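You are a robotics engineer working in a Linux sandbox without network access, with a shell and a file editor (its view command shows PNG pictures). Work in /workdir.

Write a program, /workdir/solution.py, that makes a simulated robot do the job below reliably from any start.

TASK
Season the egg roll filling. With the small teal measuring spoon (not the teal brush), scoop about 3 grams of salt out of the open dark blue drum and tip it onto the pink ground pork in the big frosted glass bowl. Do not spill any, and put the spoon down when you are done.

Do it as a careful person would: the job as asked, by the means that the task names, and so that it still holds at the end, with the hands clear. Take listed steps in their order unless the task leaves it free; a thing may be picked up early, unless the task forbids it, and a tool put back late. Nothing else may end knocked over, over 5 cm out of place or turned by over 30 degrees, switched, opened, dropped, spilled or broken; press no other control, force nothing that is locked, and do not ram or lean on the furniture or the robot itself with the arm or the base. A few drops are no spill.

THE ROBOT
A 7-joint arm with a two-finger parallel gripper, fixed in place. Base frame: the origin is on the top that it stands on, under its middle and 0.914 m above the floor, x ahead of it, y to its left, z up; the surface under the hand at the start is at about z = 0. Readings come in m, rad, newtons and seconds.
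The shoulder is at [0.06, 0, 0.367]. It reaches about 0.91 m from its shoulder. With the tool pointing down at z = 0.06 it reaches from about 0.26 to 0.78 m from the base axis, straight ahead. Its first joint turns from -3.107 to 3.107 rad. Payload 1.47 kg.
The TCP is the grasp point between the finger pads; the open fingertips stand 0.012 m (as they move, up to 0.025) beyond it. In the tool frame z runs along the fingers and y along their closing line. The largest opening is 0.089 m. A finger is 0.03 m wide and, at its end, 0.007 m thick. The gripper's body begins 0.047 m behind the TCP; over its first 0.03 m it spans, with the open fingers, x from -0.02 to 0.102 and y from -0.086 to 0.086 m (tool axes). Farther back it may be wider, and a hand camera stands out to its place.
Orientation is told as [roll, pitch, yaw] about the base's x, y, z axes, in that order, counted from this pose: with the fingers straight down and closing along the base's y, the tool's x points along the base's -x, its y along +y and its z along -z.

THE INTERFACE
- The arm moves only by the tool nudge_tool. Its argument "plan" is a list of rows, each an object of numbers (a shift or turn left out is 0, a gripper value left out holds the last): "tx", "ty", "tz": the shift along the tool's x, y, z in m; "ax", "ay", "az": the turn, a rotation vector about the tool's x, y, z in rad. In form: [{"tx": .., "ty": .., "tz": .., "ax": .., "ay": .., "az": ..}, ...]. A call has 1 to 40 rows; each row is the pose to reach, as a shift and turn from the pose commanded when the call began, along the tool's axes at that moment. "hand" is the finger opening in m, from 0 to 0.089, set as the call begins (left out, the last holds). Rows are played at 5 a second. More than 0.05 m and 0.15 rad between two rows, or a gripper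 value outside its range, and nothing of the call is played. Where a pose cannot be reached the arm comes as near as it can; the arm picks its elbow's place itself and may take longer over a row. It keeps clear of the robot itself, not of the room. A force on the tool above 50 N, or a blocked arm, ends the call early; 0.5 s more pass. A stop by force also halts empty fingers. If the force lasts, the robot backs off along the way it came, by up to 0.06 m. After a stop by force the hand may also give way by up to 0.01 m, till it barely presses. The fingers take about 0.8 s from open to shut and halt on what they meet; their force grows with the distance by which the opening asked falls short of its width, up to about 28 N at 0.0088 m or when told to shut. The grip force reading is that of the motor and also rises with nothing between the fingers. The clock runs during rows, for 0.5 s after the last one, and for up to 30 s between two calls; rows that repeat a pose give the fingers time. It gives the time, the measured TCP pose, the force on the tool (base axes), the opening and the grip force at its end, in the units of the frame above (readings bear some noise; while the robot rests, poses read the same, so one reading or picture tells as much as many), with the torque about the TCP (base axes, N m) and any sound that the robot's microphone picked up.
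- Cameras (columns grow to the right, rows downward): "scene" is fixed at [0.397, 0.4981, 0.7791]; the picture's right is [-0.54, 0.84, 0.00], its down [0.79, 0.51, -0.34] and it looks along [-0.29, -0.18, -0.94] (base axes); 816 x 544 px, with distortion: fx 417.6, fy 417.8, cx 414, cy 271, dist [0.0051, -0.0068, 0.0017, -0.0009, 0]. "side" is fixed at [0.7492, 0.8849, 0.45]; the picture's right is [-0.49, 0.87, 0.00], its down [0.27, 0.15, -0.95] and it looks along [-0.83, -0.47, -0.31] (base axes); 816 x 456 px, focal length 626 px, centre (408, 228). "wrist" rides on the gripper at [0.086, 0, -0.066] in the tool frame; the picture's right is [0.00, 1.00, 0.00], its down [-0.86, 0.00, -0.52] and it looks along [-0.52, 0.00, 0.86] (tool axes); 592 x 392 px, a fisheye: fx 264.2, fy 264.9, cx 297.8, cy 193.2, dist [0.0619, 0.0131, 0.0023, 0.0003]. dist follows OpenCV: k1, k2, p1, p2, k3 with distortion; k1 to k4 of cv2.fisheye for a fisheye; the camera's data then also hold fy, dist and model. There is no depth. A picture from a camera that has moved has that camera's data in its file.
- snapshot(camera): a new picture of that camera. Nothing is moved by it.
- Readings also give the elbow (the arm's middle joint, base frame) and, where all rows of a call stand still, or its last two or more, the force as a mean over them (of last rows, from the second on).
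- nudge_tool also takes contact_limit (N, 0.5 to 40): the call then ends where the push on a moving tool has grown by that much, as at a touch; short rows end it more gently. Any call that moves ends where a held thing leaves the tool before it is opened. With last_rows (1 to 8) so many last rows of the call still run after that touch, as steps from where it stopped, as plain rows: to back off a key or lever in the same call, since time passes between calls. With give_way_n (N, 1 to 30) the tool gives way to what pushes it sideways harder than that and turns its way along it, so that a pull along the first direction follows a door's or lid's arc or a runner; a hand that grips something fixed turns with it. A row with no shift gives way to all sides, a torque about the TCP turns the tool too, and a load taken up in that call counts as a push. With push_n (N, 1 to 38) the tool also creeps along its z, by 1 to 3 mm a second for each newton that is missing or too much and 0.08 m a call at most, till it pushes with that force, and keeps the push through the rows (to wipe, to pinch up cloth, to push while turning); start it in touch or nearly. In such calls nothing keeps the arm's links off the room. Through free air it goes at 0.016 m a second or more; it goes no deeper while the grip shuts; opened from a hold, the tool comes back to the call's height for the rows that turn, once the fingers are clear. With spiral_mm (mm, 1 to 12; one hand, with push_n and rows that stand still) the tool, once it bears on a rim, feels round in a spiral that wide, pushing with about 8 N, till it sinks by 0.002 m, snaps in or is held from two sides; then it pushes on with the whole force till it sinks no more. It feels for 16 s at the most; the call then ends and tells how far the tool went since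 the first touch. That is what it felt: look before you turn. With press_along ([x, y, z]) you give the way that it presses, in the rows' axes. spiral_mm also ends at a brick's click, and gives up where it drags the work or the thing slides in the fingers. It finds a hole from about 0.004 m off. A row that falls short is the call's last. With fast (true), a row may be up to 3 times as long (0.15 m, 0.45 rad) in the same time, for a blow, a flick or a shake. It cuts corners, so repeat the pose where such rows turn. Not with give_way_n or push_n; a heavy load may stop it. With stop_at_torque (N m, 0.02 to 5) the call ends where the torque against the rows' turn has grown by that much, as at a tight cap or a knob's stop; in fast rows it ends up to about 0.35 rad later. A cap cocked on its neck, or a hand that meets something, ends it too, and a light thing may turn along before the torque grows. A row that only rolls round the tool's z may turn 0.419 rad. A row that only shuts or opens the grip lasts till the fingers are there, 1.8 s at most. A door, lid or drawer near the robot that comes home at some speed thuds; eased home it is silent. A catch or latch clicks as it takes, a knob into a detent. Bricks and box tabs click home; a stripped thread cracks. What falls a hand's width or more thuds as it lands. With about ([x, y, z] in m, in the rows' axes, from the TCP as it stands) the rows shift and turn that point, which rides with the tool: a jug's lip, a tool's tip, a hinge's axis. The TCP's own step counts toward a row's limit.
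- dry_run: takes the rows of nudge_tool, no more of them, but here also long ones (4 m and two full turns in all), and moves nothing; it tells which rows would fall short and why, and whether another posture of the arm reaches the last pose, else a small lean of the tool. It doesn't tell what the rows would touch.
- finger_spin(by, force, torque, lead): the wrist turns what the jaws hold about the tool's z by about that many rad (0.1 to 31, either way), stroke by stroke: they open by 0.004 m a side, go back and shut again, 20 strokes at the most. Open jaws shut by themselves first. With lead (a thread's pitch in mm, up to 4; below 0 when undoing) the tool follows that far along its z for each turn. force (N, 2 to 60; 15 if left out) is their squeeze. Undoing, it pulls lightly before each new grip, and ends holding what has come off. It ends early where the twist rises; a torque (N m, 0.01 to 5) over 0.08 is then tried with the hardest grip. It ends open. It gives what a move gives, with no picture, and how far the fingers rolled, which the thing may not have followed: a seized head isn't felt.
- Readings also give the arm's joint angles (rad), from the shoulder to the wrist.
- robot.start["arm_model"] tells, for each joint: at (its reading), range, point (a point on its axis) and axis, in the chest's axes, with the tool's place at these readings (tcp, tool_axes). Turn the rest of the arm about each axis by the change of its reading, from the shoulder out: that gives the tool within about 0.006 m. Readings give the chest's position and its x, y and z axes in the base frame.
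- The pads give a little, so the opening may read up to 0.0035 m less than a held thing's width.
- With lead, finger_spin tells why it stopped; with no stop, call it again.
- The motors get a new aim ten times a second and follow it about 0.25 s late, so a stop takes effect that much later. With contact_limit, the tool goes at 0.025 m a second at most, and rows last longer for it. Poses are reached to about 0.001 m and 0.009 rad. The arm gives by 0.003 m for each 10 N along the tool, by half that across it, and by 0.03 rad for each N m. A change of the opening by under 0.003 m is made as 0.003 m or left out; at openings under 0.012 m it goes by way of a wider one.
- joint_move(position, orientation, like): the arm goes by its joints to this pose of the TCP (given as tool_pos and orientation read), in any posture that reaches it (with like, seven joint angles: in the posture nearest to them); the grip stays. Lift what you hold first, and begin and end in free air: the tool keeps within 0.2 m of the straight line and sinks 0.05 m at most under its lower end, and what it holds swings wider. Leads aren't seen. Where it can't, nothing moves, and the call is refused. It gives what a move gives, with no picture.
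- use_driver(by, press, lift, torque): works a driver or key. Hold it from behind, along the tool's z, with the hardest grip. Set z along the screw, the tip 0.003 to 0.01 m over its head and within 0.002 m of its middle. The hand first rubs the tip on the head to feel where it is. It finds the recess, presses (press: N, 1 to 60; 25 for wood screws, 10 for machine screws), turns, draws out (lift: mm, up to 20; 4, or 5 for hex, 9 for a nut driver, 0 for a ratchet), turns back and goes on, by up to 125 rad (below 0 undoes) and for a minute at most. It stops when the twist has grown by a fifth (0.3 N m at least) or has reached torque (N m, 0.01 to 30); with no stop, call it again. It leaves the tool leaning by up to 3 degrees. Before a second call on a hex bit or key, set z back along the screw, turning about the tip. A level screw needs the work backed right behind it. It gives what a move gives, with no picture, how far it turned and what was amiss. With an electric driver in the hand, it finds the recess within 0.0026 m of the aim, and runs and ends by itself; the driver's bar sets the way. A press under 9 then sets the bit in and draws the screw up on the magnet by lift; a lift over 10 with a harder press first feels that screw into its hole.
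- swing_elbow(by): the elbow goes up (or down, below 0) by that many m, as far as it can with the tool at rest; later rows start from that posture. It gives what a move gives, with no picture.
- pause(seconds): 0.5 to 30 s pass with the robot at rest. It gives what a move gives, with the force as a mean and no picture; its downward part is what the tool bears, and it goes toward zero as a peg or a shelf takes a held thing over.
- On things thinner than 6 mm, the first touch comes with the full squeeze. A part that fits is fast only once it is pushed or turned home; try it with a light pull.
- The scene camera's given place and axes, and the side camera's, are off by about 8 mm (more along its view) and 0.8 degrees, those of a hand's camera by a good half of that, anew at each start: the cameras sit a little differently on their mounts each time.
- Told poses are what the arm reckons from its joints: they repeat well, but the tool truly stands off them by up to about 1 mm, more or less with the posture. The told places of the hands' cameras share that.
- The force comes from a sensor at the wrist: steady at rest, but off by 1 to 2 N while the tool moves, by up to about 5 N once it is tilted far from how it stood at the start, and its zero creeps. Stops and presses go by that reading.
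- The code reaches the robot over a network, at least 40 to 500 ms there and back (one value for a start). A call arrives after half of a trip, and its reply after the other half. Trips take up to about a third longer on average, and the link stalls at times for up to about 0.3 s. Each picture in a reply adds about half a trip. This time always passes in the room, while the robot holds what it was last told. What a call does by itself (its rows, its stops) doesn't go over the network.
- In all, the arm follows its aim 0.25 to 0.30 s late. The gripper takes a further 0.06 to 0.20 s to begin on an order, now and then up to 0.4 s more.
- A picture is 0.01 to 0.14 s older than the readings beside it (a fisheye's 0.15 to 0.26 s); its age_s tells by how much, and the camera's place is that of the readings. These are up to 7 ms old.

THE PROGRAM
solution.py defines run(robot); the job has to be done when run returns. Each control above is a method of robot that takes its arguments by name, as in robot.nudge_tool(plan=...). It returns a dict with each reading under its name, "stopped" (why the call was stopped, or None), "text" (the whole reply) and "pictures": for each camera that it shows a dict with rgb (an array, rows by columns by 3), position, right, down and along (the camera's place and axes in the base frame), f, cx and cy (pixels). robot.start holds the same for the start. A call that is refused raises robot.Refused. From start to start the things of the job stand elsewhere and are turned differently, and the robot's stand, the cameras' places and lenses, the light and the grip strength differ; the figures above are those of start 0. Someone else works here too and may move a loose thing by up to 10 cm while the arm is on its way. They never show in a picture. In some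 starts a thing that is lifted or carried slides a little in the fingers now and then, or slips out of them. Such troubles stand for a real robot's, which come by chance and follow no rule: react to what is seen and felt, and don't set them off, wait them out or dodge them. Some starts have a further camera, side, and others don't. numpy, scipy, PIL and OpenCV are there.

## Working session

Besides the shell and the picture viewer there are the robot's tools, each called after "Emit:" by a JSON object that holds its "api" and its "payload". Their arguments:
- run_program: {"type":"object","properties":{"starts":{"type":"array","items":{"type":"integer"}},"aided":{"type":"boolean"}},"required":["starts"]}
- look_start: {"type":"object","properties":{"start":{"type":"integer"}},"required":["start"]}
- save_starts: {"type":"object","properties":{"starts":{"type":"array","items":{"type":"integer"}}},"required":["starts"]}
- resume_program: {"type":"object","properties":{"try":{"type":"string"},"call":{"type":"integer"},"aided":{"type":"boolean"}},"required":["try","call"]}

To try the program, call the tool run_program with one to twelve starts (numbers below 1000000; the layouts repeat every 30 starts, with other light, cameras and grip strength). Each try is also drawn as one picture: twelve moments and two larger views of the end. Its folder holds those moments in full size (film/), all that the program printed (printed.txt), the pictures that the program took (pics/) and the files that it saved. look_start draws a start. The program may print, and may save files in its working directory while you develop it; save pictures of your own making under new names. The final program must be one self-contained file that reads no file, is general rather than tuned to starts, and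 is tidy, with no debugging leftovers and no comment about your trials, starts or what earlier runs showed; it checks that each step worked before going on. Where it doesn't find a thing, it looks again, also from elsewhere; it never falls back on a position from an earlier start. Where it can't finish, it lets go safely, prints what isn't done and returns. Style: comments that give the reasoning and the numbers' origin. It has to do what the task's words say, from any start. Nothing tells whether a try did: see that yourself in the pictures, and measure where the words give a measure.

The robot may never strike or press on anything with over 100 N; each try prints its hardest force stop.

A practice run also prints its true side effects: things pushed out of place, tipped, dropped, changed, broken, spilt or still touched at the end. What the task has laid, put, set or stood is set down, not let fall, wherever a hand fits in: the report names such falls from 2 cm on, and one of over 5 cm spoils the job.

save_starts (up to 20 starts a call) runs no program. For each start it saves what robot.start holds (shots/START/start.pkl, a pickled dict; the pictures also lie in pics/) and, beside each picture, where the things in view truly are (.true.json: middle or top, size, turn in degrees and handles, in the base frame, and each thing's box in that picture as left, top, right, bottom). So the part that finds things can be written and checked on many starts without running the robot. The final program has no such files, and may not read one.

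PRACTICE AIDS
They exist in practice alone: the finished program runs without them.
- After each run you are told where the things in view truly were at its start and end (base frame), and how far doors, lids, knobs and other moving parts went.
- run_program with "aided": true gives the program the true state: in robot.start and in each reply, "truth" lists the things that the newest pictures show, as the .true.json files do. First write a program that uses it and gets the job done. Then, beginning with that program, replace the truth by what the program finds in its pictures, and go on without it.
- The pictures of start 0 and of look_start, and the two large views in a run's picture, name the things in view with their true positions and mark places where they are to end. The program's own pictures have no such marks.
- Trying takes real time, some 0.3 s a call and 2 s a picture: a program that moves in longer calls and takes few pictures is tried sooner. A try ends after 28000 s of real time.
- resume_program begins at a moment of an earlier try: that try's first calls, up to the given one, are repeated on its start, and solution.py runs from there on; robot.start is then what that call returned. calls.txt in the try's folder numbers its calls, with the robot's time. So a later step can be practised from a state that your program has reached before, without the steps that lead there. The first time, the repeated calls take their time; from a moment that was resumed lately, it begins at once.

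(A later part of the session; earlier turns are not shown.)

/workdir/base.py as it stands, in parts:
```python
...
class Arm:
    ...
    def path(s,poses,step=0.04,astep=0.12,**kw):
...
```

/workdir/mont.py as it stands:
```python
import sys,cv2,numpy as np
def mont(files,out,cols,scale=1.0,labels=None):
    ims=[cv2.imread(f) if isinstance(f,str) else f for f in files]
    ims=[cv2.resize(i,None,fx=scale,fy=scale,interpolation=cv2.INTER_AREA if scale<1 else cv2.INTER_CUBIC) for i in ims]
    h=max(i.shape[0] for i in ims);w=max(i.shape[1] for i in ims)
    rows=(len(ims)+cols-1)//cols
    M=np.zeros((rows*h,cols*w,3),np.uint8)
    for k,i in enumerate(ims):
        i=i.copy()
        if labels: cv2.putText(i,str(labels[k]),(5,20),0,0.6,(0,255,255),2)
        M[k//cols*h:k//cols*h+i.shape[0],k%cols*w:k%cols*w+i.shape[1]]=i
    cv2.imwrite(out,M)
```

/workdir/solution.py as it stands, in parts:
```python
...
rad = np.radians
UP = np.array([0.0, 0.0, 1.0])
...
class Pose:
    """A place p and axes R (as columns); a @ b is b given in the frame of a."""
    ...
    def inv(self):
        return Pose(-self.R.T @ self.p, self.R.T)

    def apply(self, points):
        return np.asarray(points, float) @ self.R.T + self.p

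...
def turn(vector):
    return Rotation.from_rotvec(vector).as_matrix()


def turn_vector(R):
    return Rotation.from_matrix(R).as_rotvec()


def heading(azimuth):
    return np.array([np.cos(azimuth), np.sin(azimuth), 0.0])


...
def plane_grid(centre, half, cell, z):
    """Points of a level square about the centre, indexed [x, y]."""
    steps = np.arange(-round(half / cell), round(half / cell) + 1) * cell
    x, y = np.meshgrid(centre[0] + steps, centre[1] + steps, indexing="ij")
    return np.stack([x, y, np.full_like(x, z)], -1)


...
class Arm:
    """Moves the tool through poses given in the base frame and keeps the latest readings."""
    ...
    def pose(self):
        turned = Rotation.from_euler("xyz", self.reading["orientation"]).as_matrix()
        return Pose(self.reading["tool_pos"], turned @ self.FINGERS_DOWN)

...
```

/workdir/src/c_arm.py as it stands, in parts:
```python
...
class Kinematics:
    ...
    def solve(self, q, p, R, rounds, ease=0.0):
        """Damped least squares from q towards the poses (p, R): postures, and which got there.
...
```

Emit:
{"api": "run_program", "payload": {"starts": [14,23,15,5], "aided": true}}

```text
start 14: the program ran to its end; ended at 22 s after 19 calls; force stops 0; side effects: none; picture: runs/011_start14/film.png
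truly, at the start (base frame, m): teal measuring spoon middle [0.688, -0.136, 0.003], turned 137.0 degrees; salt drum middle [0.863, -0.212, 0.064], turned -45.0 degrees; frosted glass bowl middle [0.846, 0.111, 0.078], turned -45.0 degrees; oyster sauce cap middle [0.229, 0.125, 0.29], turned 67.0 degrees; cornstarch lid middle [0.355, -0.006, 0.148], turned -45.0 degrees; oyster sauce bottle middle [0.229, 0.125, 0.147], turned 67.0 degrees; cornstarch canister middle [0.355, -0.006, 0.076], turned -45.0 degrees; big fluted bowl middle [0.505, 0.218, 0.054], turned -45.0 degrees; teal pastry brush middle [0.551, 0.002, 0.062], turned 64.0 degrees; brush cup middle [0.544, -0.014, 0.038], turned -45.0 degrees; frying pan middle [0.241, 0.486, 0.115], turned 88.0 degrees
truly, at the end (base frame, m): teal measuring spoon middle [0.688, -0.136, 0.003], turned 137.0 degrees; salt drum middle [0.863, -0.212, 0.064], turned -45.0 degrees; frosted glass bowl middle [0.846, 0.111, 0.078], turned -45.0 degrees; teal pastry brush middle [0.551, 0.002, 0.062], turned 64.0 degrees; egg roll wrapper middle [0.566, -0.198, 0.005], its own corners [[0.438, -0.188, 0.003], [0.553, -0.324, 0.005], [0.69, -0.21, 0.005], [0.575, -0.073, 0.004]], 100% lying open; brush cup middle [0.544, -0.014, 0.038], turned -45.0 degrees; egg roll wrapper middle [0.564, -0.204, 0.004], its own corners [[0.438, -0.213, 0.004], [0.571, -0.33, 0.004], [0.689, -0.196, 0.004], [0.554, -0.079, 0.004]], 100% lying open; egg roll wrapper middle [0.563, -0.198, 0.003], its own corners [[0.435, -0.192, 0.002], [0.554, -0.324, 0.002], [0.687, -0.206, 0.003], [0.568, -0.073, 0.002]], 100% lying open; egg roll wrapper middle [0.568, -0.202, 0.002], its own corners [[0.44, -0.206, 0.002], [0.57, -0.328, 0.001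], [0.693, -0.198, 0.002], [0.562, -0.076, 0.002]], 100% lying open; egg roll wrapper middle [0.564, -0.201, 0.001], its own corners [[0.436, -0.199, 0.001], [0.56, -0.327, 0.001], [0.689, -0.204, 0.001], [0.565, -0.076, 0.001]], 100% lying open; cornstarch lid middle [0.355, -0.006, 0.148], turned -45.0 degrees; egg roll middle [0.712, -0.33, 0.018], turned 42.0 degrees; egg roll middle [0.744, -0.361, 0.018], turned 45.0 degrees

start 23: the program ran to its end; ended at 16 s after 19 calls; force stops 0; side effects: none; picture: runs/011_start23/film.png
truly, at the start (base frame, m): teal measuring spoon middle [0.226, 0.071, 0.003], turned 160.0 degrees; salt drum middle [0.46, -0.31, 0.064], turned -90.0 degrees; frosted glass bowl middle [0.676, -0.07, 0.078], turned -90.0 degrees; egg roll middle [0.27, -0.377, 0.018], turned 3.0 degrees; egg roll middle [0.27, -0.422, 0.018], turned 6.0 degrees; egg roll middle [0.27, -0.332, 0.018], turned 0.0 degrees; steel tray middle [0.27, -0.38, 0.009], turned -90.0 degrees; egg roll middle [0.27, -0.287, 0.018], turned -3.0 degrees; egg roll wrapper middle [0.255, -0.093, 0.004], its own corners [[0.158, -0.01, 0.004], [0.17, -0.187, 0.004], [0.348, -0.176, 0.004], [0.336, 0.002, 0.004]], 100% lying open; egg roll wrapper middle [0.259, -0.094, 0.002], its own corners [[0.165, -0.007, 0.002], [0.171, -0.185, 0.001], [0.349, -0.18, 0.002], [0.343, -0.002, 0.002]], 100% lying open; egg roll wrapper middle [0.26, -0.091, 0.005], its own corners [[0.177, 0.007, 0.003], [0.161, -0.17, 0.005], [0.339, -0.187, 0.005], [0.355, -0.009, 0.004]], 100% lying open; egg roll wrapper middle [0.257, -0.091, 0.001], its own corners [[0.168, 0.001, 0.001], [0.164, -0.178, 0.001], [0.343, -0.182, 0.001], [0.346, -0.003, 0.001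]], 100% lying open; egg roll wrapper middle [0.258, -0.089, 0.003], its own corners [[0.172, 0.006, 0.002], [0.162, -0.171, 0.002], [0.34, -0.182, 0.003], [0.35, -0.004, 0.002]], 100% lying open; egg middle [0.527, -0.552, 0.025], turned -101.0 degrees; kitchen scale middle [0.3, -0.72, 0.009], turned -90.0 degrees
truly, at the end (base frame, m): teal measuring spoon middle [0.226, 0.071, 0.003], turned 160.0 degrees; salt drum middle [0.46, -0.31, 0.064], turned -90.0 degrees; frosted glass bowl middle [0.676, -0.07, 0.078], turned -90.0 degrees; cornstarch lid middle [0.247, 0.195, 0.148], turned -90.0 degrees; oyster sauce cap middle [0.25, 0.376, 0.29], turned 22.0 degrees; teal pastry brush middle [0.391, 0.062, 0.062], turned 19.0 degrees; brush cup middle [0.375, 0.055, 0.038], turned -90.0 degrees; cornstarch canister middle [0.247, 0.195, 0.076], turned -90.0 degrees; big fluted bowl middle [0.511, 0.247, 0.054], turned -90.0 degrees; oyster sauce bottle middle [0.25, 0.376, 0.147], turned 22.0 degrees

start 15: the program ran to its end; ended at 16 s after 19 calls; force stops 0; side effects: none; picture: runs/011_start15/film.png
truly, at the start (base frame, m): teal measuring spoon middle [0.128, 0.515, 0.003], turned 172.0 degrees; salt drum middle [0.26, 0.46, 0.064], turned 0.0 degrees; frosted glass bowl middle [0.02, 0.676, 0.078], turned 0.0 degrees; egg roll middle [0.237, 0.27, 0.018], turned 87.0 degrees; egg roll wrapper middle [0.041, 0.26, 0.005], its own corners [[-0.057, 0.177, 0.003], [0.12, 0.161, 0.005], [0.136, 0.339, 0.005], [-0.041, 0.355, 0.004]], 100% lying open; egg roll wrapper middle [0.043, 0.255, 0.004], its own corners [[-0.04, 0.158, 0.004], [0.137, 0.17, 0.004], [0.126, 0.348, 0.004], [-0.052, 0.336, 0.004]], 100%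 lying open; egg roll wrapper middle [0.044, 0.259, 0.002], its own corners [[-0.043, 0.165, 0.002], [0.135, 0.171, 0.001], [0.13, 0.349, 0.002], [-0.048, 0.343, 0.002]], 100% lying open; egg roll wrapper middle [0.038, 0.258, 0.003], its own corners [[-0.056, 0.172, 0.002], [0.121, 0.162, 0.002], [0.132, 0.34, 0.003], [-0.046, 0.35, 0.002]], 100% lying open; egg roll middle [0.282, 0.27, 0.018], turned 90.0 degrees; teal pastry brush middle [-0.112, 0.391, 0.062], turned 109.0 degrees; egg roll middle [0.327, 0.27, 0.018], turned 93.0 degrees; brush cup middle [-0.105, 0.375, 0.038], turned 0.0 degrees; steel tray middle [0.33, 0.27, 0.009], turned 0.0 degrees; egg roll middle [0.372, 0.27, 0.018], turned 96.0 degrees; cornstarch lid middle [-0.245, 0.247, 0.148], turned 0.0 degrees; cornstarch canister middle [-0.245, 0.247, 0.076], turned 0.0 degrees
truly, at the end (base frame, m): teal measuring spoon middle [0.128, 0.515, 0.003], turned 172.0 degrees; salt drum middle [0.26, 0.46, 0.064], turned 0.0 degrees; frosted glass bowl middle [0.02, 0.676, 0.078], turned 0.0 degrees; egg roll middle [0.237, 0.27, 0.018], turned 87.0 degrees; egg roll middle [0.282, 0.27, 0.018], turned 90.0 degrees; teal pastry brush middle [-0.112, 0.391, 0.062], turned 109.0 degrees; egg roll wrapper middle [0.041, 0.26, 0.005], its own corners [[-0.057, 0.177, 0.003], [0.12, 0.161, 0.005], [0.136, 0.339, 0.005], [-0.041, 0.355, 0.004]], 100% lying open; egg roll wrapper middle [0.043, 0.255, 0.004], its own corners [[-0.04, 0.158, 0.004], [0.137, 0.17, 0.004], [0.126, 0.348, 0.004], [-0.052, 0.336, 0.004]], 100% lying open; egg roll wrapper middle [0.044, 0.259, 0.002], its own corners [[-0.043, 0.165, 0.002], [0.135, 0.171, 0.001], [0.13, 0.349, 0.002], [-0.048, 0.343, 0.002]], 100% lying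 open; egg roll wrapper middle [0.038, 0.258, 0.003], its own corners [[-0.056, 0.172, 0.002], [0.121, 0.162, 0.002], [0.132, 0.34, 0.003], [-0.046, 0.35, 0.002]], 100% lying open; egg roll middle [0.327, 0.27, 0.018], turned 93.0 degrees; brush cup middle [-0.105, 0.375, 0.038], turned 0.0 degrees; steel tray middle [0.33, 0.27, 0.009], turned 0.0 degrees

start 5: the program ran to its end; ended at 24 s after 19 calls; force stops 0; side effects: none; picture: runs/011_start5/film.png
truly, at the start (base frame, m): teal measuring spoon middle [0.002, 0.496, 0.003], turned -24.0 degrees; salt drum middle [0.26, 0.46, 0.064], turned 0.0 degrees; frosted glass bowl middle [0.02, 0.676, 0.078], turned 0.0 degrees; egg roll middle [0.237, 0.27, 0.018], turned 87.0 degrees; egg roll middle [0.282, 0.27, 0.018], turned 90.0 degrees; egg roll middle [0.327, 0.27, 0.018], turned 93.0 degrees; steel tray middle [0.33, 0.27, 0.009], turned 0.0 degrees; egg roll middle [0.372, 0.27, 0.018], turned 96.0 degrees; egg roll wrapper middle [0.041, 0.26, 0.005], its own corners [[-0.057, 0.177, 0.003], [0.12, 0.161, 0.005], [0.136, 0.339, 0.005], [-0.041, 0.355, 0.004]], 100% lying open; egg roll wrapper middle [0.043, 0.255, 0.004], its own corners [[-0.04, 0.158, 0.004], [0.137, 0.17, 0.004], [0.126, 0.348, 0.004], [-0.052, 0.336, 0.004]], 100% lying open; egg roll wrapper middle [0.044, 0.259, 0.002], its own corners [[-0.043, 0.165, 0.002], [0.135, 0.171, 0.001], [0.13, 0.349, 0.002], [-0.048, 0.343, 0.002]], 100% lying open; egg roll wrapper middle [0.038, 0.258, 0.003], its own corners [[-0.056, 0.172, 0.002], [0.121, 0.162, 0.002], [0.132, 0.34, 0.003], [-0.046, 0.35, 0.002]], 100% lying open; teal pastry brush middle [-0.112, 0.391, 0.062], turned 109.0 degrees; brush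 cup middle [-0.105, 0.375, 0.038], turned 0.0 degrees; egg middle [0.502, 0.527, 0.025], turned -11.0 degrees
truly, at the end (base frame, m): teal measuring spoon middle [0.002, 0.496, 0.003], turned -24.0 degrees; salt drum middle [0.26, 0.46, 0.064], turned 0.0 degrees; frosted glass bowl middle [0.02, 0.676, 0.078], turned 0.0 degrees; teal pastry brush middle [-0.112, 0.391, 0.062], turned 109.0 degrees; brush cup middle [-0.105, 0.375, 0.038], turned 0.0 degrees; cornstarch lid middle [-0.245, 0.247, 0.148], turned 0.0 degrees; egg roll wrapper middle [0.041, 0.26, 0.005], its own corners [[-0.057, 0.177, 0.003], [0.12, 0.161, 0.005], [0.136, 0.339, 0.005], [-0.041, 0.355, 0.004]], 100% lying open; egg roll wrapper middle [0.038, 0.258, 0.003], its own corners [[-0.056, 0.172, 0.002], [0.121, 0.162, 0.002], [0.132, 0.34, 0.003], [-0.046, 0.35, 0.002]], 100% lying open; egg roll wrapper middle [0.043, 0.255, 0.004], its own corners [[-0.04, 0.158, 0.004], [0.137, 0.17, 0.004], [0.126, 0.348, 0.004], [-0.052, 0.336, 0.004]], 100% lying open; egg roll wrapper middle [0.044, 0.259, 0.002], its own corners [[-0.043, 0.165, 0.002], [0.135, 0.171, 0.001], [0.13, 0.349, 0.002], [-0.048, 0.343, 0.002]], 100% lying open; egg roll middle [0.237, 0.27, 0.018], turned 87.0 degrees
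```

```bash
cd /workdir; cat runs/*start14/calls.txt | tr '\n' ';'
```

```text
1 0.9 s nudge_tool;2 5.3 s joint_move;3 5.5 s snapshot;4 6.8 s nudge_tool;5 7.2 s snapshot;6 8.6 s nudge_tool;7 8.9 s snapshot;8 12.3 s joint_move;9 12.6 s snapshot;10 13.9 s nudge_tool;11 14.2 s snapshot;12 15.6 s nudge_tool;13 15.9 s snapshot;14 18.3 s joint_move;15 18.6 s snapshot;16 20.0 s nudge_tool;17 20.3 s snapshot;18 21.6 s nudge_tool;19 21.9 s snapshot;
```

```bash
cd /workdir
cat > src/d_cam.py <<'E'


# ------------------------------------------------------------------ pictures

class View:
    """A picture with its camera's model; mount corrects the told place of the camera."""

    def __init__(self, picture, mount=None):
        self.rgb = np.ascontiguousarray(picture["rgb"])
        u, _, vt = np.linalg.svd(np.column_stack([picture["right"], picture["down"], picture["along"]]))
        self.told = Pose(picture["position"], u @ vt)
        self.pose = self.told @ mount if mount else self.told
        self.focal = np.array([picture["f"], picture.get("fy", picture["f"])])
        self.middle = np.array([picture["cx"], picture["cy"]])
        self.fisheye = picture.get("model") == "fisheye"
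        self.k = np.array(picture.get("dist", np.zeros(5)), float)
        self.usable = np.ones(self.rgb.shape[:2], np.uint8)
        if self.fisheye:   # the corners beyond the lens's circle are black
            v, u = np.indices(self.usable.shape)
            self.usable[np.hypot(u - self.middle[0], v - self.middle[1]) > 1.08 * self.focal[0]] = 0

    def stretch(self, x):
        """The lens's radial factor at the squared angle (fisheye) or squared tangent x. The
        tangential terms of the fixed cameras are left out: these only tell where to look."""
        return np.polyval([*self.k[3::-1], 1] if self.fisheye else [self.k[4], self.k[1], self.k[0], 1], x)

    def pixels(self, points):
        local = (np.asarray(points, float) - self.pose.p) @ self.pose.R
        side = np.hypot(local[..., 0], local[..., 1]) + 1e-12
        out = np.arctan2(side, local[..., 2])
        out = out if self.fisheye else np.tan(np.minimum(out, 1.2))
        return local[..., :2] * (out * self.stretch(out ** 2) / side)[..., None] * self.focal + self.middle

    def rays(self, pixels):
        xy = (np.asarray(pixels, float) - self.middle) / self.focal
        seen = np.hypot(xy[..., 0], xy[..., 1]) + 1e-12
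        out = seen
        for _ in range(10):
            out = seen / self.stretch(out ** 2)
        out = out if self.fisheye else np.arctan(out)
        return np.concatenate([xy * (np.sin(out) / seen)[..., None], np.cos(out)[..., None]], -1) @ self.pose.R.T

    def on_plane(self, pixels, z):
        rays = self.rays(pixels)
        return self.pose.p + rays * ((z - self.pose.p[2]) / np.minimum(rays[..., 2:], -1e-3))

    def sample(self, points, image=None):
        """The picture (or an image made from it) at a 2-D array of points, and where that is valid."""
        uv = self.pixels(points).astype(np.float32)
        values = cv2.remap(self.rgb if image is None else image, uv, None, cv2.INTER_LINEAR)
        return values, cv2.remap(self.usable, uv, None, cv2.INTER_NEAREST) > 0

    def hide(self, solids, by=9):
        """Marks the outlines of convex solids (the hand, what it holds) as showing nothing."""
        hidden = np.zeros_like(self.usable)
        for points in solids:
            cv2.fillConvexPoly(hidden, cv2.convexHull(self.pixels(points).astype(np.int32)), 1)
        self.usable[cv2.dilate(hidden, np.ones((2 * by + 1,) * 2, np.uint8)) > 0] = 0

    @property
    def grey(self):
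        return cv2.cvtColor(self.rgb, cv2.COLOR_RGB2GRAY)


def counter_matches(a, b):
    """Pixels in two views that show the same spot of the counter's pattern.

    Both are laid flat on z = 0, where the counter can differ by a small shift only."""
    cell, half, search = 0.0015, 14, 10
    grid = plane_grid((a.pose.p + b.pose.p) / 2, 0.42, cell, 0.0)
    (flat_a, valid_a), (flat_b, valid_b) = (v.sample(grid, v.grey) for v in (a, b))
    wide = half + search
    both = ndimage.minimum_filter(valid_a & valid_b, 2 * wide + 1, mode="constant")
    spots, shifts = [], []
    for i, j in np.argwhere(both[::20, ::20]) * 20:
        fit = cv2.matchTemplate(flat_b[i - wide:i + wide + 1, j - wide:j + wide + 1],
                                flat_a[i - half:i + half + 1, j - half:j + half + 1], cv2.TM_CCOEFF_NORMED)
        u, v = np.unravel_index(fit.argmax(), fit.shape)
        if fit[u, v] < 0.8 or not (0 < u < 2 * search and 0 < v < 2 * search):
            continue
        before, after = np.array([fit[u - 1, v], fit[u, v - 1]]), np.array([fit[u + 1, v], fit[u, v + 1]])
        bend = 2 * fit[u, v] - before - after
        if bend.min() > 0.04:   # a sharp peak, not a stretch of some edge
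            spots.append(grid[i, j])
            shifts.append([*(np.array([u, v]) - search + (after - before) / (2 * bend)) * cell, 0])
    spots, shifts = np.reshape(spots, (-1, 3)), np.reshape(shifts, (-1, 3))
    return a.pixels(spots), b.pixels(spots + shifts)


def calibrate(views):
    """Finds how the hand camera really sits (it is told to about 4 mm and 0.5 degrees only), as
    the correction under which all views agree on the counter. Applies it to the views."""
    def mount_of(x):
        return Pose(x[:3], turn(x[3:]))

    def seat(x):
        for view in views:
            view.pose = view.told @ mount_of(x)

    def misfit(x):
        seat(x)
        gaps = [(a.on_plane(in_a, 0) - b.on_plane(in_b, 0))[:, :2].ravel() for a, b, in_a, in_b in pairs]
        return np.concatenate(gaps + [x[:3] * 0.05, x[3:] * 0.025])

    x = np.zeros(6)
    for scale in (0.0015, 0.0005):   # m; what stands above the counter falls out as outliers
        pairs = [(a, b, *counter_matches(a, b)) for i, a in enumerate(views) for b in views[i + 1:]]
        x = least_squares(misfit, x, loss="cauchy", f_scale=scale, x_scale=0.005).x
        seat(x)
    return mount_of(x)


class DepthMap:
    """Depths seen from view a, by matching it with view b on a common downward image plane."""

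    SIZE, FOCAL = 640, 250.0   # px: 52 degrees to each side at about the fisheye's own sharpness

    def __init__(self, a, b):
        base = b.pose.p - a.pose.p
        x = base / np.linalg.norm(base)
        y = np.cross(-UP, x) / np.linalg.norm(np.cross(UP, x))
        self.pose = Pose(a.pose.p, np.column_stack([x, y, np.cross(x, y)]))
        v, u = (np.indices((self.SIZE, self.SIZE)) - self.SIZE / 2) / self.FOCAL
        self.rays = np.stack([u, v, np.ones_like(u)], -1) @ self.pose.R.T
        (left, valid), (right, valid_right) = (view.sample(view.pose.p + self.rays) for view in (a, b))
        spread = self.FOCAL * np.linalg.norm(base)
        least, count = int(spread / a.pose.p[2]) - 5, 80
        matcher = cv2.StereoSGBM_create(least, count, 5, P1=500, P2=3000, disp12MaxDiff=1, uniquenessRatio=8,
                                        speckleWindowSize=60, speckleRange=1, mode=cv2.STEREO_SGBM_MODE_HH)
        pad = ((0, 0), (least + count, 0), (0, 0))   # the matcher skips that many columns
        shift = matcher.compute(np.pad(left, pad), np.pad(right, pad))[:, least + count:] / 16
        rows, columns = np.indices(shift.shape)
        inner, inner_right = (ndimage.binary_erosion(m, iterations=4) for m in (valid, valid_right))
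        valid = inner & (shift > least) & inner_right[rows, np.maximum(columns - shift, 0).astype(int)]
        self.depth = np.where(valid, spread / np.maximum(shift, 1), np.nan).astype(np.float32)

    def beyond(self, points):
        """How far behind each point the seen surface lies (nan where nothing was matched)."""
        local = (points - self.pose.p.astype(np.float32)) @ self.pose.R.astype(np.float32)
        far = np.maximum(local[..., 2], 1e-3)
        uv = np.rint(local[..., :2] / far[..., None] * self.FOCAL + self.SIZE / 2).astype(np.int32)
        uv = np.clip(uv, 0, self.SIZE - 1)   # the border pixels are never valid
        return self.depth[uv[..., 1], uv[..., 0]] - far
E
cat > src/e_hand.py <<'E'


# ------------------------------------------------------------------ shapes of hand and spoon

def box(x, y, z, spacing=0.011):
    """Points on the faces of a box given by its three ranges."""
    sides = [np.linspace(lo, hi, max(2, int(np.ceil((hi - lo) / spacing)) + 1)) for lo, hi in (x, y, z)]
    points = np.stack(np.meshgrid(*sides, indexing="ij"), -1)
    face = np.ones(points.shape[:3], bool)
    face[1:-1, 1:-1, 1:-1] = False
    return points[face]


def fingertip(gap):
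    """How far the fingertips stand beyond the TCP: 0.025 m shut, 0.012 m wide open."""
    return 0.025 - 0.013 * (gap / 0.089) ** 2


def finger_parts(gap):
    """Pad, knuckle and outer link of both fingers in the tool frame, as measured from the side."""
    tip, half = fingertip(gap), gap / 2
    parts = [box((-0.015, 0.015), (half, half + 0.008), (tip - 0.015, tip), 0.008),
             box((-0.015, 0.015), (half, half + 0.019), (tip - 0.072, tip - 0.015)),
             box((-0.006, 0.006), (half + 0.019, 0.056 + 0.35 * gap), (tip - 0.095, tip - 0.055))]
    return parts + [part * [1, -1, 1] for part in parts]


def body_parts():
    """The rest of the hand in the tool frame: shell, rear box, camera, its bracket, and wrist."""
    around = np.array([heading(a) for a in np.arange(0, 2 * np.pi, np.pi / 10)])
    rounded = np.sign(around) * np.abs(around) ** 0.6
    shell = [rounded * [np.interp(z, (-0.157, -0.047), (0.039, 0.027)), 0.055, 0] + UP * z
             for z in np.linspace(-0.157, -0.047, 10)]
    wrist = [around * 0.043 + UP * z for z in np.arange(-0.27, -0.16, 0.015)]
    camera = box((-0.013, 0.013), (-0.016, 0.016), (-0.014, 0.014)) @ turn([0, rad(31), 0]) + [0.096, 0, -0.083]
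    return [np.vstack(shell), box((-0.06, -0.03), (-0.02, 0.02), (-0.13, -0.087)), camera,
            np.linspace([0.04, 0, -0.13], [0.09, 0, -0.098], 6), np.vstack(wrist)]
E
cat > dev.py <<'E'
import glob,json,os,pickle,sys,time,cv2,numpy as np
from mont import mont
np.set_printoptions(precision=4,suppress=True,linewidth=160)
SRC=''.join(open(f).read() for f in sorted(glob.glob('/workdir/src/[a-z]_*.py')))
open('/workdir/built.py','w').write(SRC)
from built import *
def load(f):
    d=json.load(open(f[:-4]+'.json'));d['rgb']=cv2.imread(f)[...,::-1].copy();return d
def start_of(s): return pickle.load(open(f'/workdir/shots/{s%30}/start.pkl','rb'))
def truth_of(s):
    th={}
    for f in glob.glob(f'/workdir/shots/{s%30}/pics/*.true.json'):
        for t in json.load(open(f))['things']: th[t['name']]=t
    return th
def seat_of(s):
    st=start_of(s)
    class R: start=st
    return Arm(R).pose.inv()@View(st['pictures']['wrist']).told
def wrist_views(run,gap=0.089):
    s=int(run.split('start')[-1]);seat=seat_of(s);out=[]
    for f in sorted(glob.glob(run+'/pics/*_wrist.png')):
        v=View(load(f));v.tool=v.told@seat.inv();v.name=os.path.basename(f)[:3]
        v.hide([v.tool.apply(p) for p in finger_parts(gap)+body_parts()[:1]]);out.append(v)
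    return s,out
E
cat > t.py <<'E'
from dev import *
ims=[]
for run in sorted(glob.glob('runs/011*')):
    s,V=wrist_views(run);t=time.time()
    m=calibrate(V);print(s,m.p*1000,np.degrees(turn_vector(m.R)),time.time()-t)
    m2=calibrate(V[1::2]);print('   ',m2.p*1000,np.degrees(turn_vector(m2.R)))
    for v in V: v.pose=v.told@m
    t=time.time();d=DepthMap(V[7],V[8]);print(time.time()-t)
    z=(d.pose.p+d.rays*d.depth[...,None])[...,2]
    im=cv2.applyColorMap(np.clip(np.nan_to_num(z+0.01)**0.6*650,0,255).astype(np.uint8),cv2.COLORMAP_TURBO);im[np.isnan(z)]=0
    ims.append(im)
    a=V[7].rgb[...,::-1].copy();a[V[7].usable==0]//=2;a[V[7].usable==0,2]+=60;ims.append(a)
mont(ims[::2]+ims[1::2],'v/a.png',4,0.75)
E
python3 t.py 2>&1 | grep -v Warn
```

```text
  im=cv2.applyColorMap(np.clip(np.nan_to_num(z+0.01)**0.6*650,0,255).astype(np.uint8),cv2.COLORMAP_TURBO);im[np.isnan(z)]=0
  im=cv2.applyColorMap(np.clip(np.nan_to_num(z+0.01)**0.6*650,0,255).astype(np.uint8),cv2.COLORMAP_TURBO);im[np.isnan(z)]=0
14 [3.5173 1.7985 4.0985] [ 0.2593 -0.3885 -0.0612] 10.407984495162964
    [4.0398 1.3568 4.1277] [ 0.1297 -0.4191 -0.0162]
0.2938990592956543
15 [-0.188   0.3141 -7.701 ] [-0.2822 -0.2853  0.0191] 10.337351560592651
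    [ 2.7053  3.1945 -4.4777] [-0.1214 -0.0883 -0.4199]
0.28687000274658203
23 [ 2.1291  3.2263 -5.4106] [-0.3544 -0.2095 -0.3746] 9.556455612182617
    [-1.2336  1.4454 -7.8406] [-0.2113 -0.2035  0.1931]
0.3332395553588867
5 [ 1.1395 -1.3527  2.959 ] [-0.2485  0.1275 -0.0286] 11.080515146255493
    [ 1.4087 -2.5957  3.5636] [-0.3851  0.1193 -0.0153]
0.285691499710083
```

View /workdir/v/a.png

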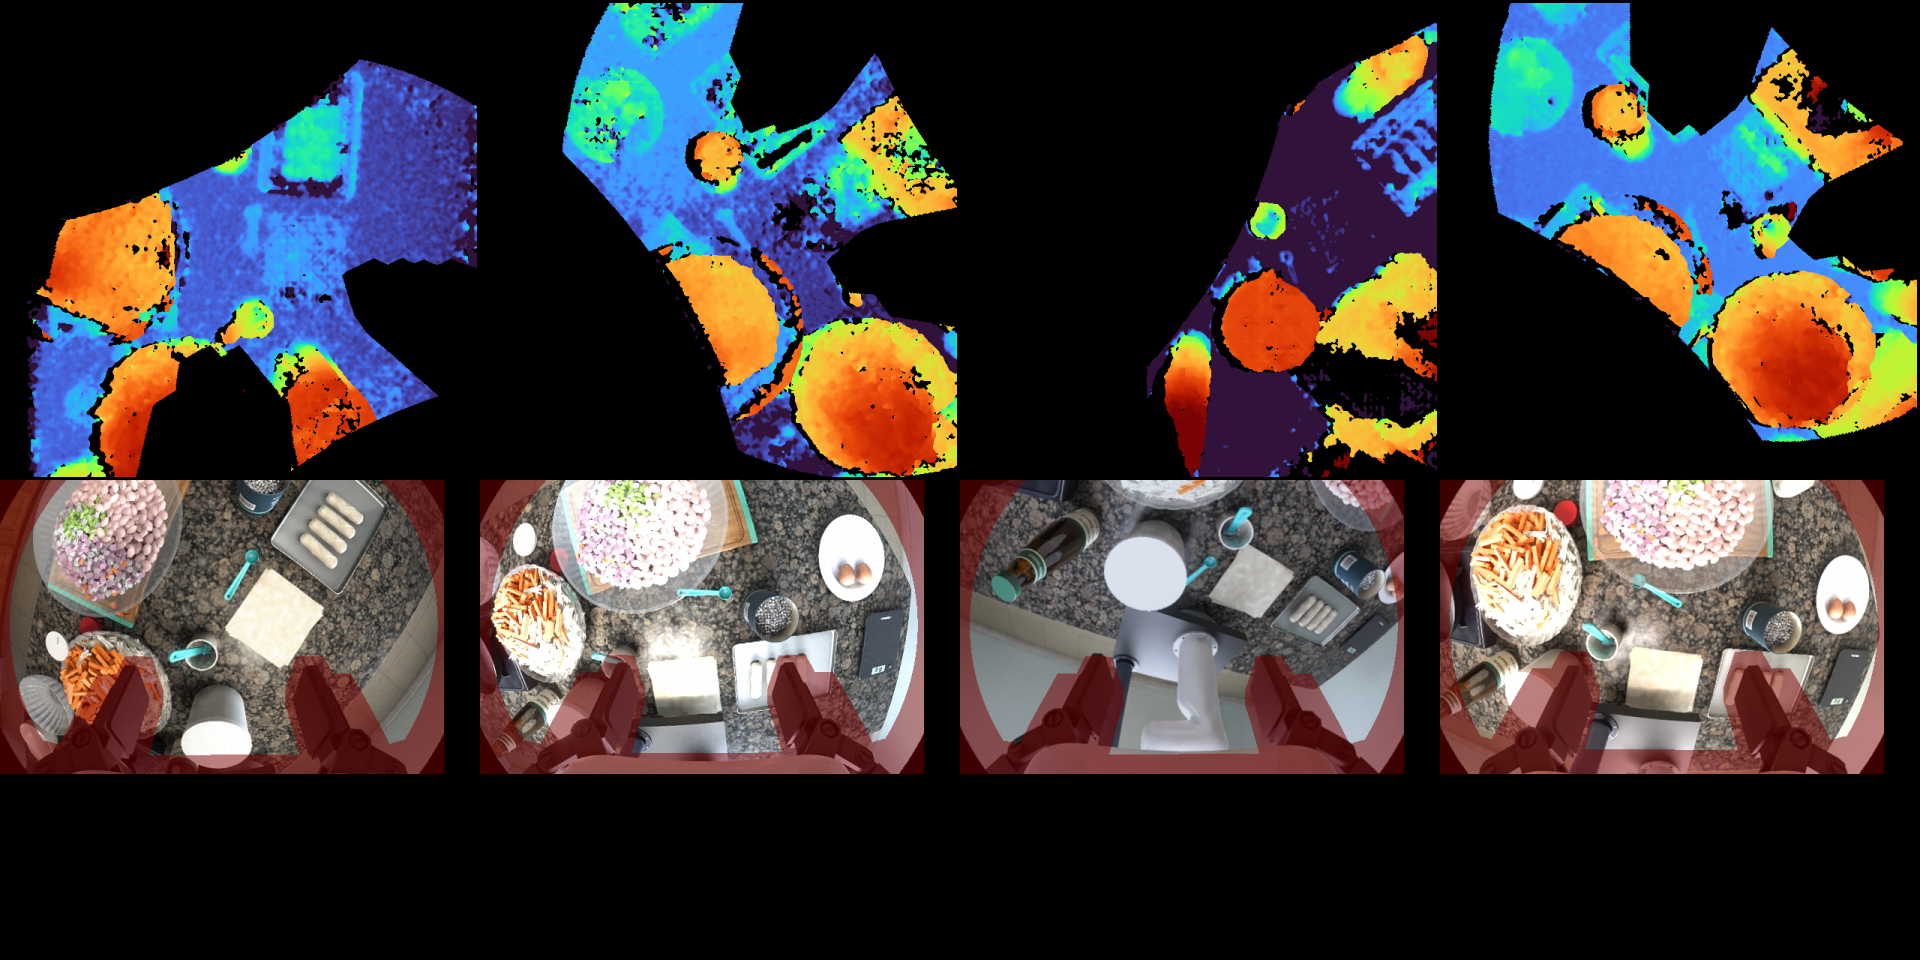

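```bash
cd /workdir; cat > t.py <<'E'
from dev import *
for run in sorted(glob.glob('runs/011*')):
    s,V=wrist_views(run);m=calibrate(V)
    n=len(V);pairs=[]
    for i in range(n):
        for j in range(i+1,n):
            a,b=counter_matches(V[i],V[j])
            if len(a): pairs.append((i,j,V[i].rays(a)@V[i].pose.R,V[j].rays(b)@V[j].pose.R))
    def res(x):
        M=Pose(x[:3],turn(x[3:6]));P=[v.told@Pose(y[:3],turn(y[3:]))@M for v,y in zip(V,x[6:].reshape(-1,6))]
        def hit(P,r): d=r@P.R.T;return (P.p-d*P.p[2]/d[:,2:])[:,:2]
        return np.concatenate([(hit(P[i],a)-hit(P[j],b)).ravel() for i,j,a,b in pairs]+[x[:3]*0.05,x[3:6]*0.025,(x[6:].reshape(-1,6)*[.15,.15,.15,.06,.06,.06]).ravel()])
    x0=np.r_[m.p,turn_vector(m.R),np.zeros(6*n)]
    r=least_squares(res,x0,loss='cauchy',f_scale=0.0005,x_scale=0.003,max_nfev=30)
    print(s,len(r.fun),np.median(abs(res(x0)))*1000,np.median(abs(r.fun))*1000,r.x[:3]*1000,np.degrees(r.x[3:6]),'age',[load(f)['age_s'] for f in sorted(glob.glob(run+'/pics/*_wrist.png'))][:3])
    if s in(15,23): print((r.x[6:].reshape(-1,6)*1000).round(1))
E
python3 t.py 2>&1 | grep -v Warn; cat runs/011_start15/calls.txt | tr '\n' ';'
```

```text
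14 7980 0.4058382514607467 0.007198842926173232 [-94.3445   1.0081 454.2324] [ 0.1025 -0.5413 -0.558 ] age [0.241, 0.239, 0.239]
15 6936 0.7095168828923359 0.0010417118789241009 [ 152.8894 -121.1596  450.1898] [-0.0368 -0.0196 -0.0625] age [0.222, 0.232, 0.222]
[[  12.   142.9  -11.2   -0.4    0.5    0.3]
 [  61.6   29.6   13.5   -1.6   -0.1    0.5]
 [ 134.2   30.5   11.9   -1.7   -0.5    0.4]
 [  96.1  -24.6   -0.5    1.4    0.6   -0.3]
 [-155.9  -13.4    0.8    0.5   -1.1   -0.5]
 [ -91.6  -18.2    0.8    0.2   -1.2   -0.4]
 [-126.7  -73.1  -13.8    0.5    0.3   -0.1]
 [   0.6   33.9   14.1   -2.     1.2    0.9]
 [  37.   -22.1   -0.3    1.1    1.    -0.1]
 [ -31.6  -25.5   -2.5    2.     0.3   -0.5]]
23 5116 1.039862081388676 0.01620414319158936 [185.8492 -35.2075 470.1701] [-0.1916  0.1025 -1.0054] age [0.215, 0.211, 0.204]
[[ -58.9   29.4  -48.3   -2.4    3.8    2.1]
 [ 114.3   57.9   21.3    0.3    0.5   -0.9]
 [ 103.2   -3.7    3.9    1.7   -3.6   -0.9]
 [  50.3   36.6   13.3    0.4   -0.4   -9.2]
 [-193.5   43.    15.7    1.5   -3.8   -2. ]
 [-215.7  -20.9   -0.1    2.6   -3.4   -1.5]
 [-261.1   26.4   12.1   -1.3   -4.4   -0.6]
 [ 199.2 -101.9   40.    -0.6    8.6    4.1]
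 [ 169.1 -145.3   -2.2    2.6    6.3    2.7]
 [ 132.1 -106.8   37.9   -5.4    0.7    0.1]]
5 6278 0.2851015963000053 0.0005461584106081219 [ 214.1033 -118.7321  448.4833] [-0.0052  0.0006 -0.0018] age [0.233, 0.228, 0.221]
1 1.2 s nudge_tool;2 4.8 s joint_move;3 4.8 s snapshot;4 6.0 s nudge_tool;5 6.1 s snapshot;6 7.3 s nudge_tool;7 7.3 s snapshot;8 9.9 s joint_move;9 10.0 s snapshot;10 11.1 s nudge_tool;11 11.1 s snapshot;12 12.2 s nudge_tool;13 12.2 s snapshot;14 13.9 s joint_move;15 14.0 s snapshot;16 15.2 s nudge_tool;17 15.3 s snapshot;18 16.3 s nudge_tool;19 16.4 s snapshot;
```

```bash
cd /workdir; python3 - <<'E'
s=open('src/d_cam.py').read()
a=s.index('def calibrate(');b=s.index('class DepthMap')
new='''def align(views, mount, mount_free):
    """Corrects the views' poses till they agree on the counter, and gives the camera's mount.

    Each view may be off by the arm's 1 mm. With mount_free, a common part is fitted too: how
    the camera really sits on the hand, which is told to about 4 mm and 0.5 degrees only."""
    def ground(view, pixels):
        spots = view.on_plane(pixels, 0.0)
        reach = spots - view.pose.p
        slide = np.eye(3)[:2] - (reach[:, :2] / reach[:, 2:])[..., None] * UP
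        swing = np.cross(np.eye(3), reach[:, None]).transpose(0, 2, 1)
        return spots[:, :2], np.concatenate([slide @ view.pose.R, slide @ swing @ view.pose.R], 2)

    n = len(views)
    common = [0.005] * 3 + [0.01] * 3 if mount_free else [1e-6] * 6
    prior = 1 / np.array(([0.0007] * 3 + [0.002] * 3) * n + common) ** 2
    x = np.zeros((n + 1, 6))
    for scales in ((4, 3, 2, 1.5, 1), (1, 0.7, 0.5, 0.4, 0.4, 0.4)):   # mm; raised things drop out
        pairs = [(i, j, *counter_matches(views[i], views[j])) for i in range(n) for j in range(i)]
        for scale in scales:
            H, g = np.diag(prior), prior * x.ravel()
            for i, j, in_i, in_j in pairs:
                (at_i, slope_i), (at_j, slope_j) = ground(views[i], in_i), ground(views[j], in_j)
                gap = at_i - at_j
                weight = 1 / (1 + (gap ** 2).sum(1) / (scale / 1000) ** 2) ** 2 / 0.001 ** 2
                J = np.concatenate([slope_i, -slope_j, slope_i - slope_j], 2)
                own = np.concatenate([np.arange(6) + 6 * k for k in (i, j, n)])
                H[np.ix_(own, own)] += np.einsum("n,nki,nkj->ij", weight, J, J)
                g[own] += np.einsum("n,nki,nk->i", weight, J, gap)
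            x -= np.linalg.solve(H, g).reshape(-1, 6)
            for view, own in zip(views, x[:n] + x[n]):
                view.pose = view.told @ mount @ Pose(own[:3], turn(own[3:]))
    align.x = x
    return mount @ Pose(x[n, :3], turn(x[n, 3:]))


'''
open('src/d_cam.py','w').write(s[:a]+new+s[b:])
E
cat > t.py <<'E'
from dev import *
I=Pose(np.zeros(3),np.eye(3))
for run in sorted(glob.glob('runs/011*')):
    s,V=wrist_views(run);t=time.time();m=align(V,I,True)
    print(s,round(time.time()-t,1),(align.x[-1]*1000).round(1))
    if s in(15,23): print((align.x[:-1]*1000).round(1))
    o=[]
    for i in (1,2,4,5,7,8):
        d=DepthMap(V[i],V[i+1]);z=(d.pose.p+d.rays*d.depth[...,None])[...,2];z=z[np.abs(z)<0.02];o.append(np.percentile(z,[20,40])*1000)
    print(np.round(o,1).tolist())
E
python3 t.py 2>&1 | grep -v Warn
```

```text
14 10.9 [ 3.4  0.9  4.2  2.9 -6.6  0.4]
[[-2.2, -1.3], [-1.0, 0.1], [-1.2, 0.6], [0.1, 1.6], [0.6, 2.6], [-2.4, 1.5]]
15 10.9 [ 0.7 -1.5 -7.1 -6.8 -6.7 -0.3]
[[ 0.1 -0.   0.2 -1.9  1.5  1.1]
 [ 0.  -0.3  0.4 -0.8 -0.6  1.7]
 [ 0.5 -0.2 -0.4 -0.3 -0.1  2.7]
 [-0.1  0.4 -0.2  1.5 -1.1  0.4]
 [ 0.2  0.1 -0.  -0.   0.1 -1.5]
 [ 0.1 -0.  -0.1  1.   1.8 -1.4]
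 [-0.3 -0.3 -0.1  0.5 -0.7 -1.2]
 [ 0.  -0.  -0.3 -0.2 -0.1 -0.7]
 [ 0.5 -0.1  0.3  0.8  0.   1.6]
 [-1.1  0.5  0.1 -0.9 -1.2 -2.7]]
[[-0.6, 1.2], [-2.8, 0.7], [-2.4, -0.9], [-2.5, 1.8], [-1.6, 2.2], [0.4, 1.1]]
23 9.8 [ 2.5  4.2 -4.  -4.3 -3.9 -5.8]
[[-0.3  0.1  0.2 -0.2  0.9  2.5]
 [ 0.6  0.5 -0.1 -0.6  2.7  1.3]
 [ 0.2  0.3  0.   0.7 -0.7  1.3]
 [-0.6 -0.2 -0.4  1.   1.9 -7.2]
 [ 0.2  0.3  0.3  0.5 -0.9 -0.3]
 [-0.   0.1  0.   1.9 -0.8  0.3]
 [ 0.3 -0.2 -0.  -1.2 -1.8  1.4]
 [-0.1 -0.2 -0.  -0.7  2.2  1.8]
 [ 0.  -0.4 -0.5  2.2 -0.3  0.5]
 [-0.1 -0.1  0.4 -3.8 -3.4 -1.8]]
[[-3.4, -2.1], [-1.7, 1.3], [-3.8, -2.5], [0.6, 2.3], [-0.7, 2.7], [-3.4, -2.1]]
5 10.5 [ 1.  -1.1  3.  -4.8  2.6 -1.2]
[[-0.4, 0.8], [-1.7, 0.8], [-1.6, 0.5], [-1.8, -0.1], [-2.0, -0.8], [2.4, 3.4]]
```

```bash
cd /workdir; python3 - <<'E'
s=open('src/d_cam.py').read()
a=s.index('def counter_matches(');b=s.index('def align(')
new='''def counter_matches(views):
    """For each pair of views (i, j), the pixels in both that show the same spots of the counter.

    The views are laid flat on z = 0, where the counter's pattern can differ by a small shift only."""
    cell, half, search = 0.0015, 13, 10
    wide = half + search
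    grid = plane_grid(np.mean([view.pose.p for view in views], 0), 0.55, cell, 0.0)
    flats, inner = [], []
    for view in views:
        flat, valid = view.sample(grid, view.grey)
        valid &= np.linalg.norm(grid - view.pose.p, axis=2) < 1.5 * view.pose.p[2]
        flats.append(flat)
        inner.append(ndimage.minimum_filter(valid, 2 * wide + 1, mode="constant")[::20, ::20])
    pairs = []
    for i, j in zip(*np.tril_indices(len(views), -1)):
        spots, shifts = [], []
        for x, y in np.argwhere(inner[i] & inner[j]) * 20:
            fit = cv2.matchTemplate(flats[j][x - wide:x + wide + 1, y - wide:y + wide + 1],
                                    flats[i][x - half:x + half + 1, y - half:y + half + 1], cv2.TM_CCOEFF_NORMED)
            u, v = np.unravel_index(fit.argmax(), fit.shape)
            if fit[u, v] < 0.8 or not (0 < u < 2 * search and 0 < v < 2 * search):
                continue
            before, after = np.array([fit[u - 1, v], fit[u, v - 1]]), np.array([fit[u + 1, v], fit[u, v + 1]])
            bend = 2 * fit[u, v] - before - after
            if bend.min() > 0.04:   # a sharp peak, not a stretch of some edge
                spots.append(grid[x, y])
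                shifts.append([*(np.array([u, v]) - search + (after - before) / (2 * bend)) * cell, 0])
        if spots:
            pairs.append((i, j, views[i].pixels(spots), views[j].pixels(np.add(spots, shifts))))
    return pairs


'''
s=s[:a]+new+s[b:]
s=s.replace("pairs = [(i, j, *counter_matches(views[i], views[j])) for i in range(n) for j in range(i)]","pairs = counter_matches(views)")
a=s.index('class DepthMap')
s=s[:a]+'''def stereo_points(a, b):
    """Points of the surfaces that two views show, matched on a common downward image plane."""
    size, focal = 640, 250.0   # px: 52 degrees to each side at about the fisheye's own sharpness
    base = b.pose.p - a.pose.p
    x = base / np.linalg.norm(base)
    y = np.cross(-UP, x) / np.linalg.norm(np.cross(UP, x))
    v, u = (np.indices((size, size)) - size / 2) / focal
    rays = u[..., None] * x + v[..., None] * y + np.cross(x, y)
    (left, valid), (right, valid_right) = (view.sample(view.pose.p + rays) for view in (a, b))
    spread = focal * np.linalg.norm(base)
    least, count = int(spread / a.pose.p[2]) - 5, 80   # from under the counter up to 0.3 m
    matcher = cv2.StereoSGBM_create(least, count, 5, P1=500, P2=3000, disp12MaxDiff=1, uniquenessRatio=8,
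                                    speckleWindowSize=60, speckleRange=1, mode=cv2.STEREO_SGBM_MODE_HH)
    pad = ((0, 0), (least + count, 0), (0, 0))   # the matcher skips that many columns
    shift = matcher.compute(np.pad(left, pad), np.pad(right, pad))[:, least + count:] / 16
    rows, columns = np.indices(shift.shape)
    inner, inner_right = (ndimage.binary_erosion(m, iterations=4) for m in (valid, valid_right))
    valid = inner & (shift > max(least, 1)) & inner_right[rows, np.maximum(columns - shift, 0).astype(int)]
    return a.pose.p + rays[valid] * (spread / shift[valid])[:, None]
'''
open('src/d_cam.py','w').write(s)
E
cat > t.py <<'E'
from dev import *
I=Pose(np.zeros(3),np.eye(3));ims=[];o=[]
for run in sorted(glob.glob('runs/011*')):
    s,V=wrist_views(run);t=time.time();m=align(V,I,True);print(time.time()-t)
    c=np.mean([v.pose.p for v in V],0);G=plane_grid(c,0.55,0.005,0);L=[]
    for k in (1,4,7):
        for i in range(3):
            P=stereo_points(V[k+i],V[k+(i+1)%3]);ij=np.rint((P[:,:2]-G[0,0,:2])/0.005).astype(int);ok=((ij>=0)&(ij<len(G))).all(1)
            h=np.full(G.shape[:2],-1.);np.maximum.at(h,tuple(ij[ok].T),P[ok,2]);L.append(h)
    L=-np.sort(-np.array(L),0);n=(L>-1).sum(0);z=np.take_along_axis(L,np.maximum(1,n//3)[None],0)[0]
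    im=cv2.applyColorMap(np.clip(np.maximum(z+0.005,0)**0.6*600,0,255).astype(np.uint8),cv2.COLORMAP_TURBO);im[z==-1]=0
    ims.append(im)
    B=truth_of(s)['frosted glass bowl']['centre']
    im=V[1].sample(plane_grid(B,0.22,0.001,0.141))[0][...,::-1].copy();cv2.circle(im,(220,220),168,(0,0,255),1);o.append(im)
    pickle.dump(V,open(f'v/V{s}.pkl','wb'))
mont([cv2.resize(i,(441,441),interpolation=0) for i in ims]+o,'v/a.png',4,1)
E
python3 t.py 2>&1 | grep -v Warn
```

```text
8.135818004608154
8.611865282058716
6.105995178222656
7.834428071975708
```

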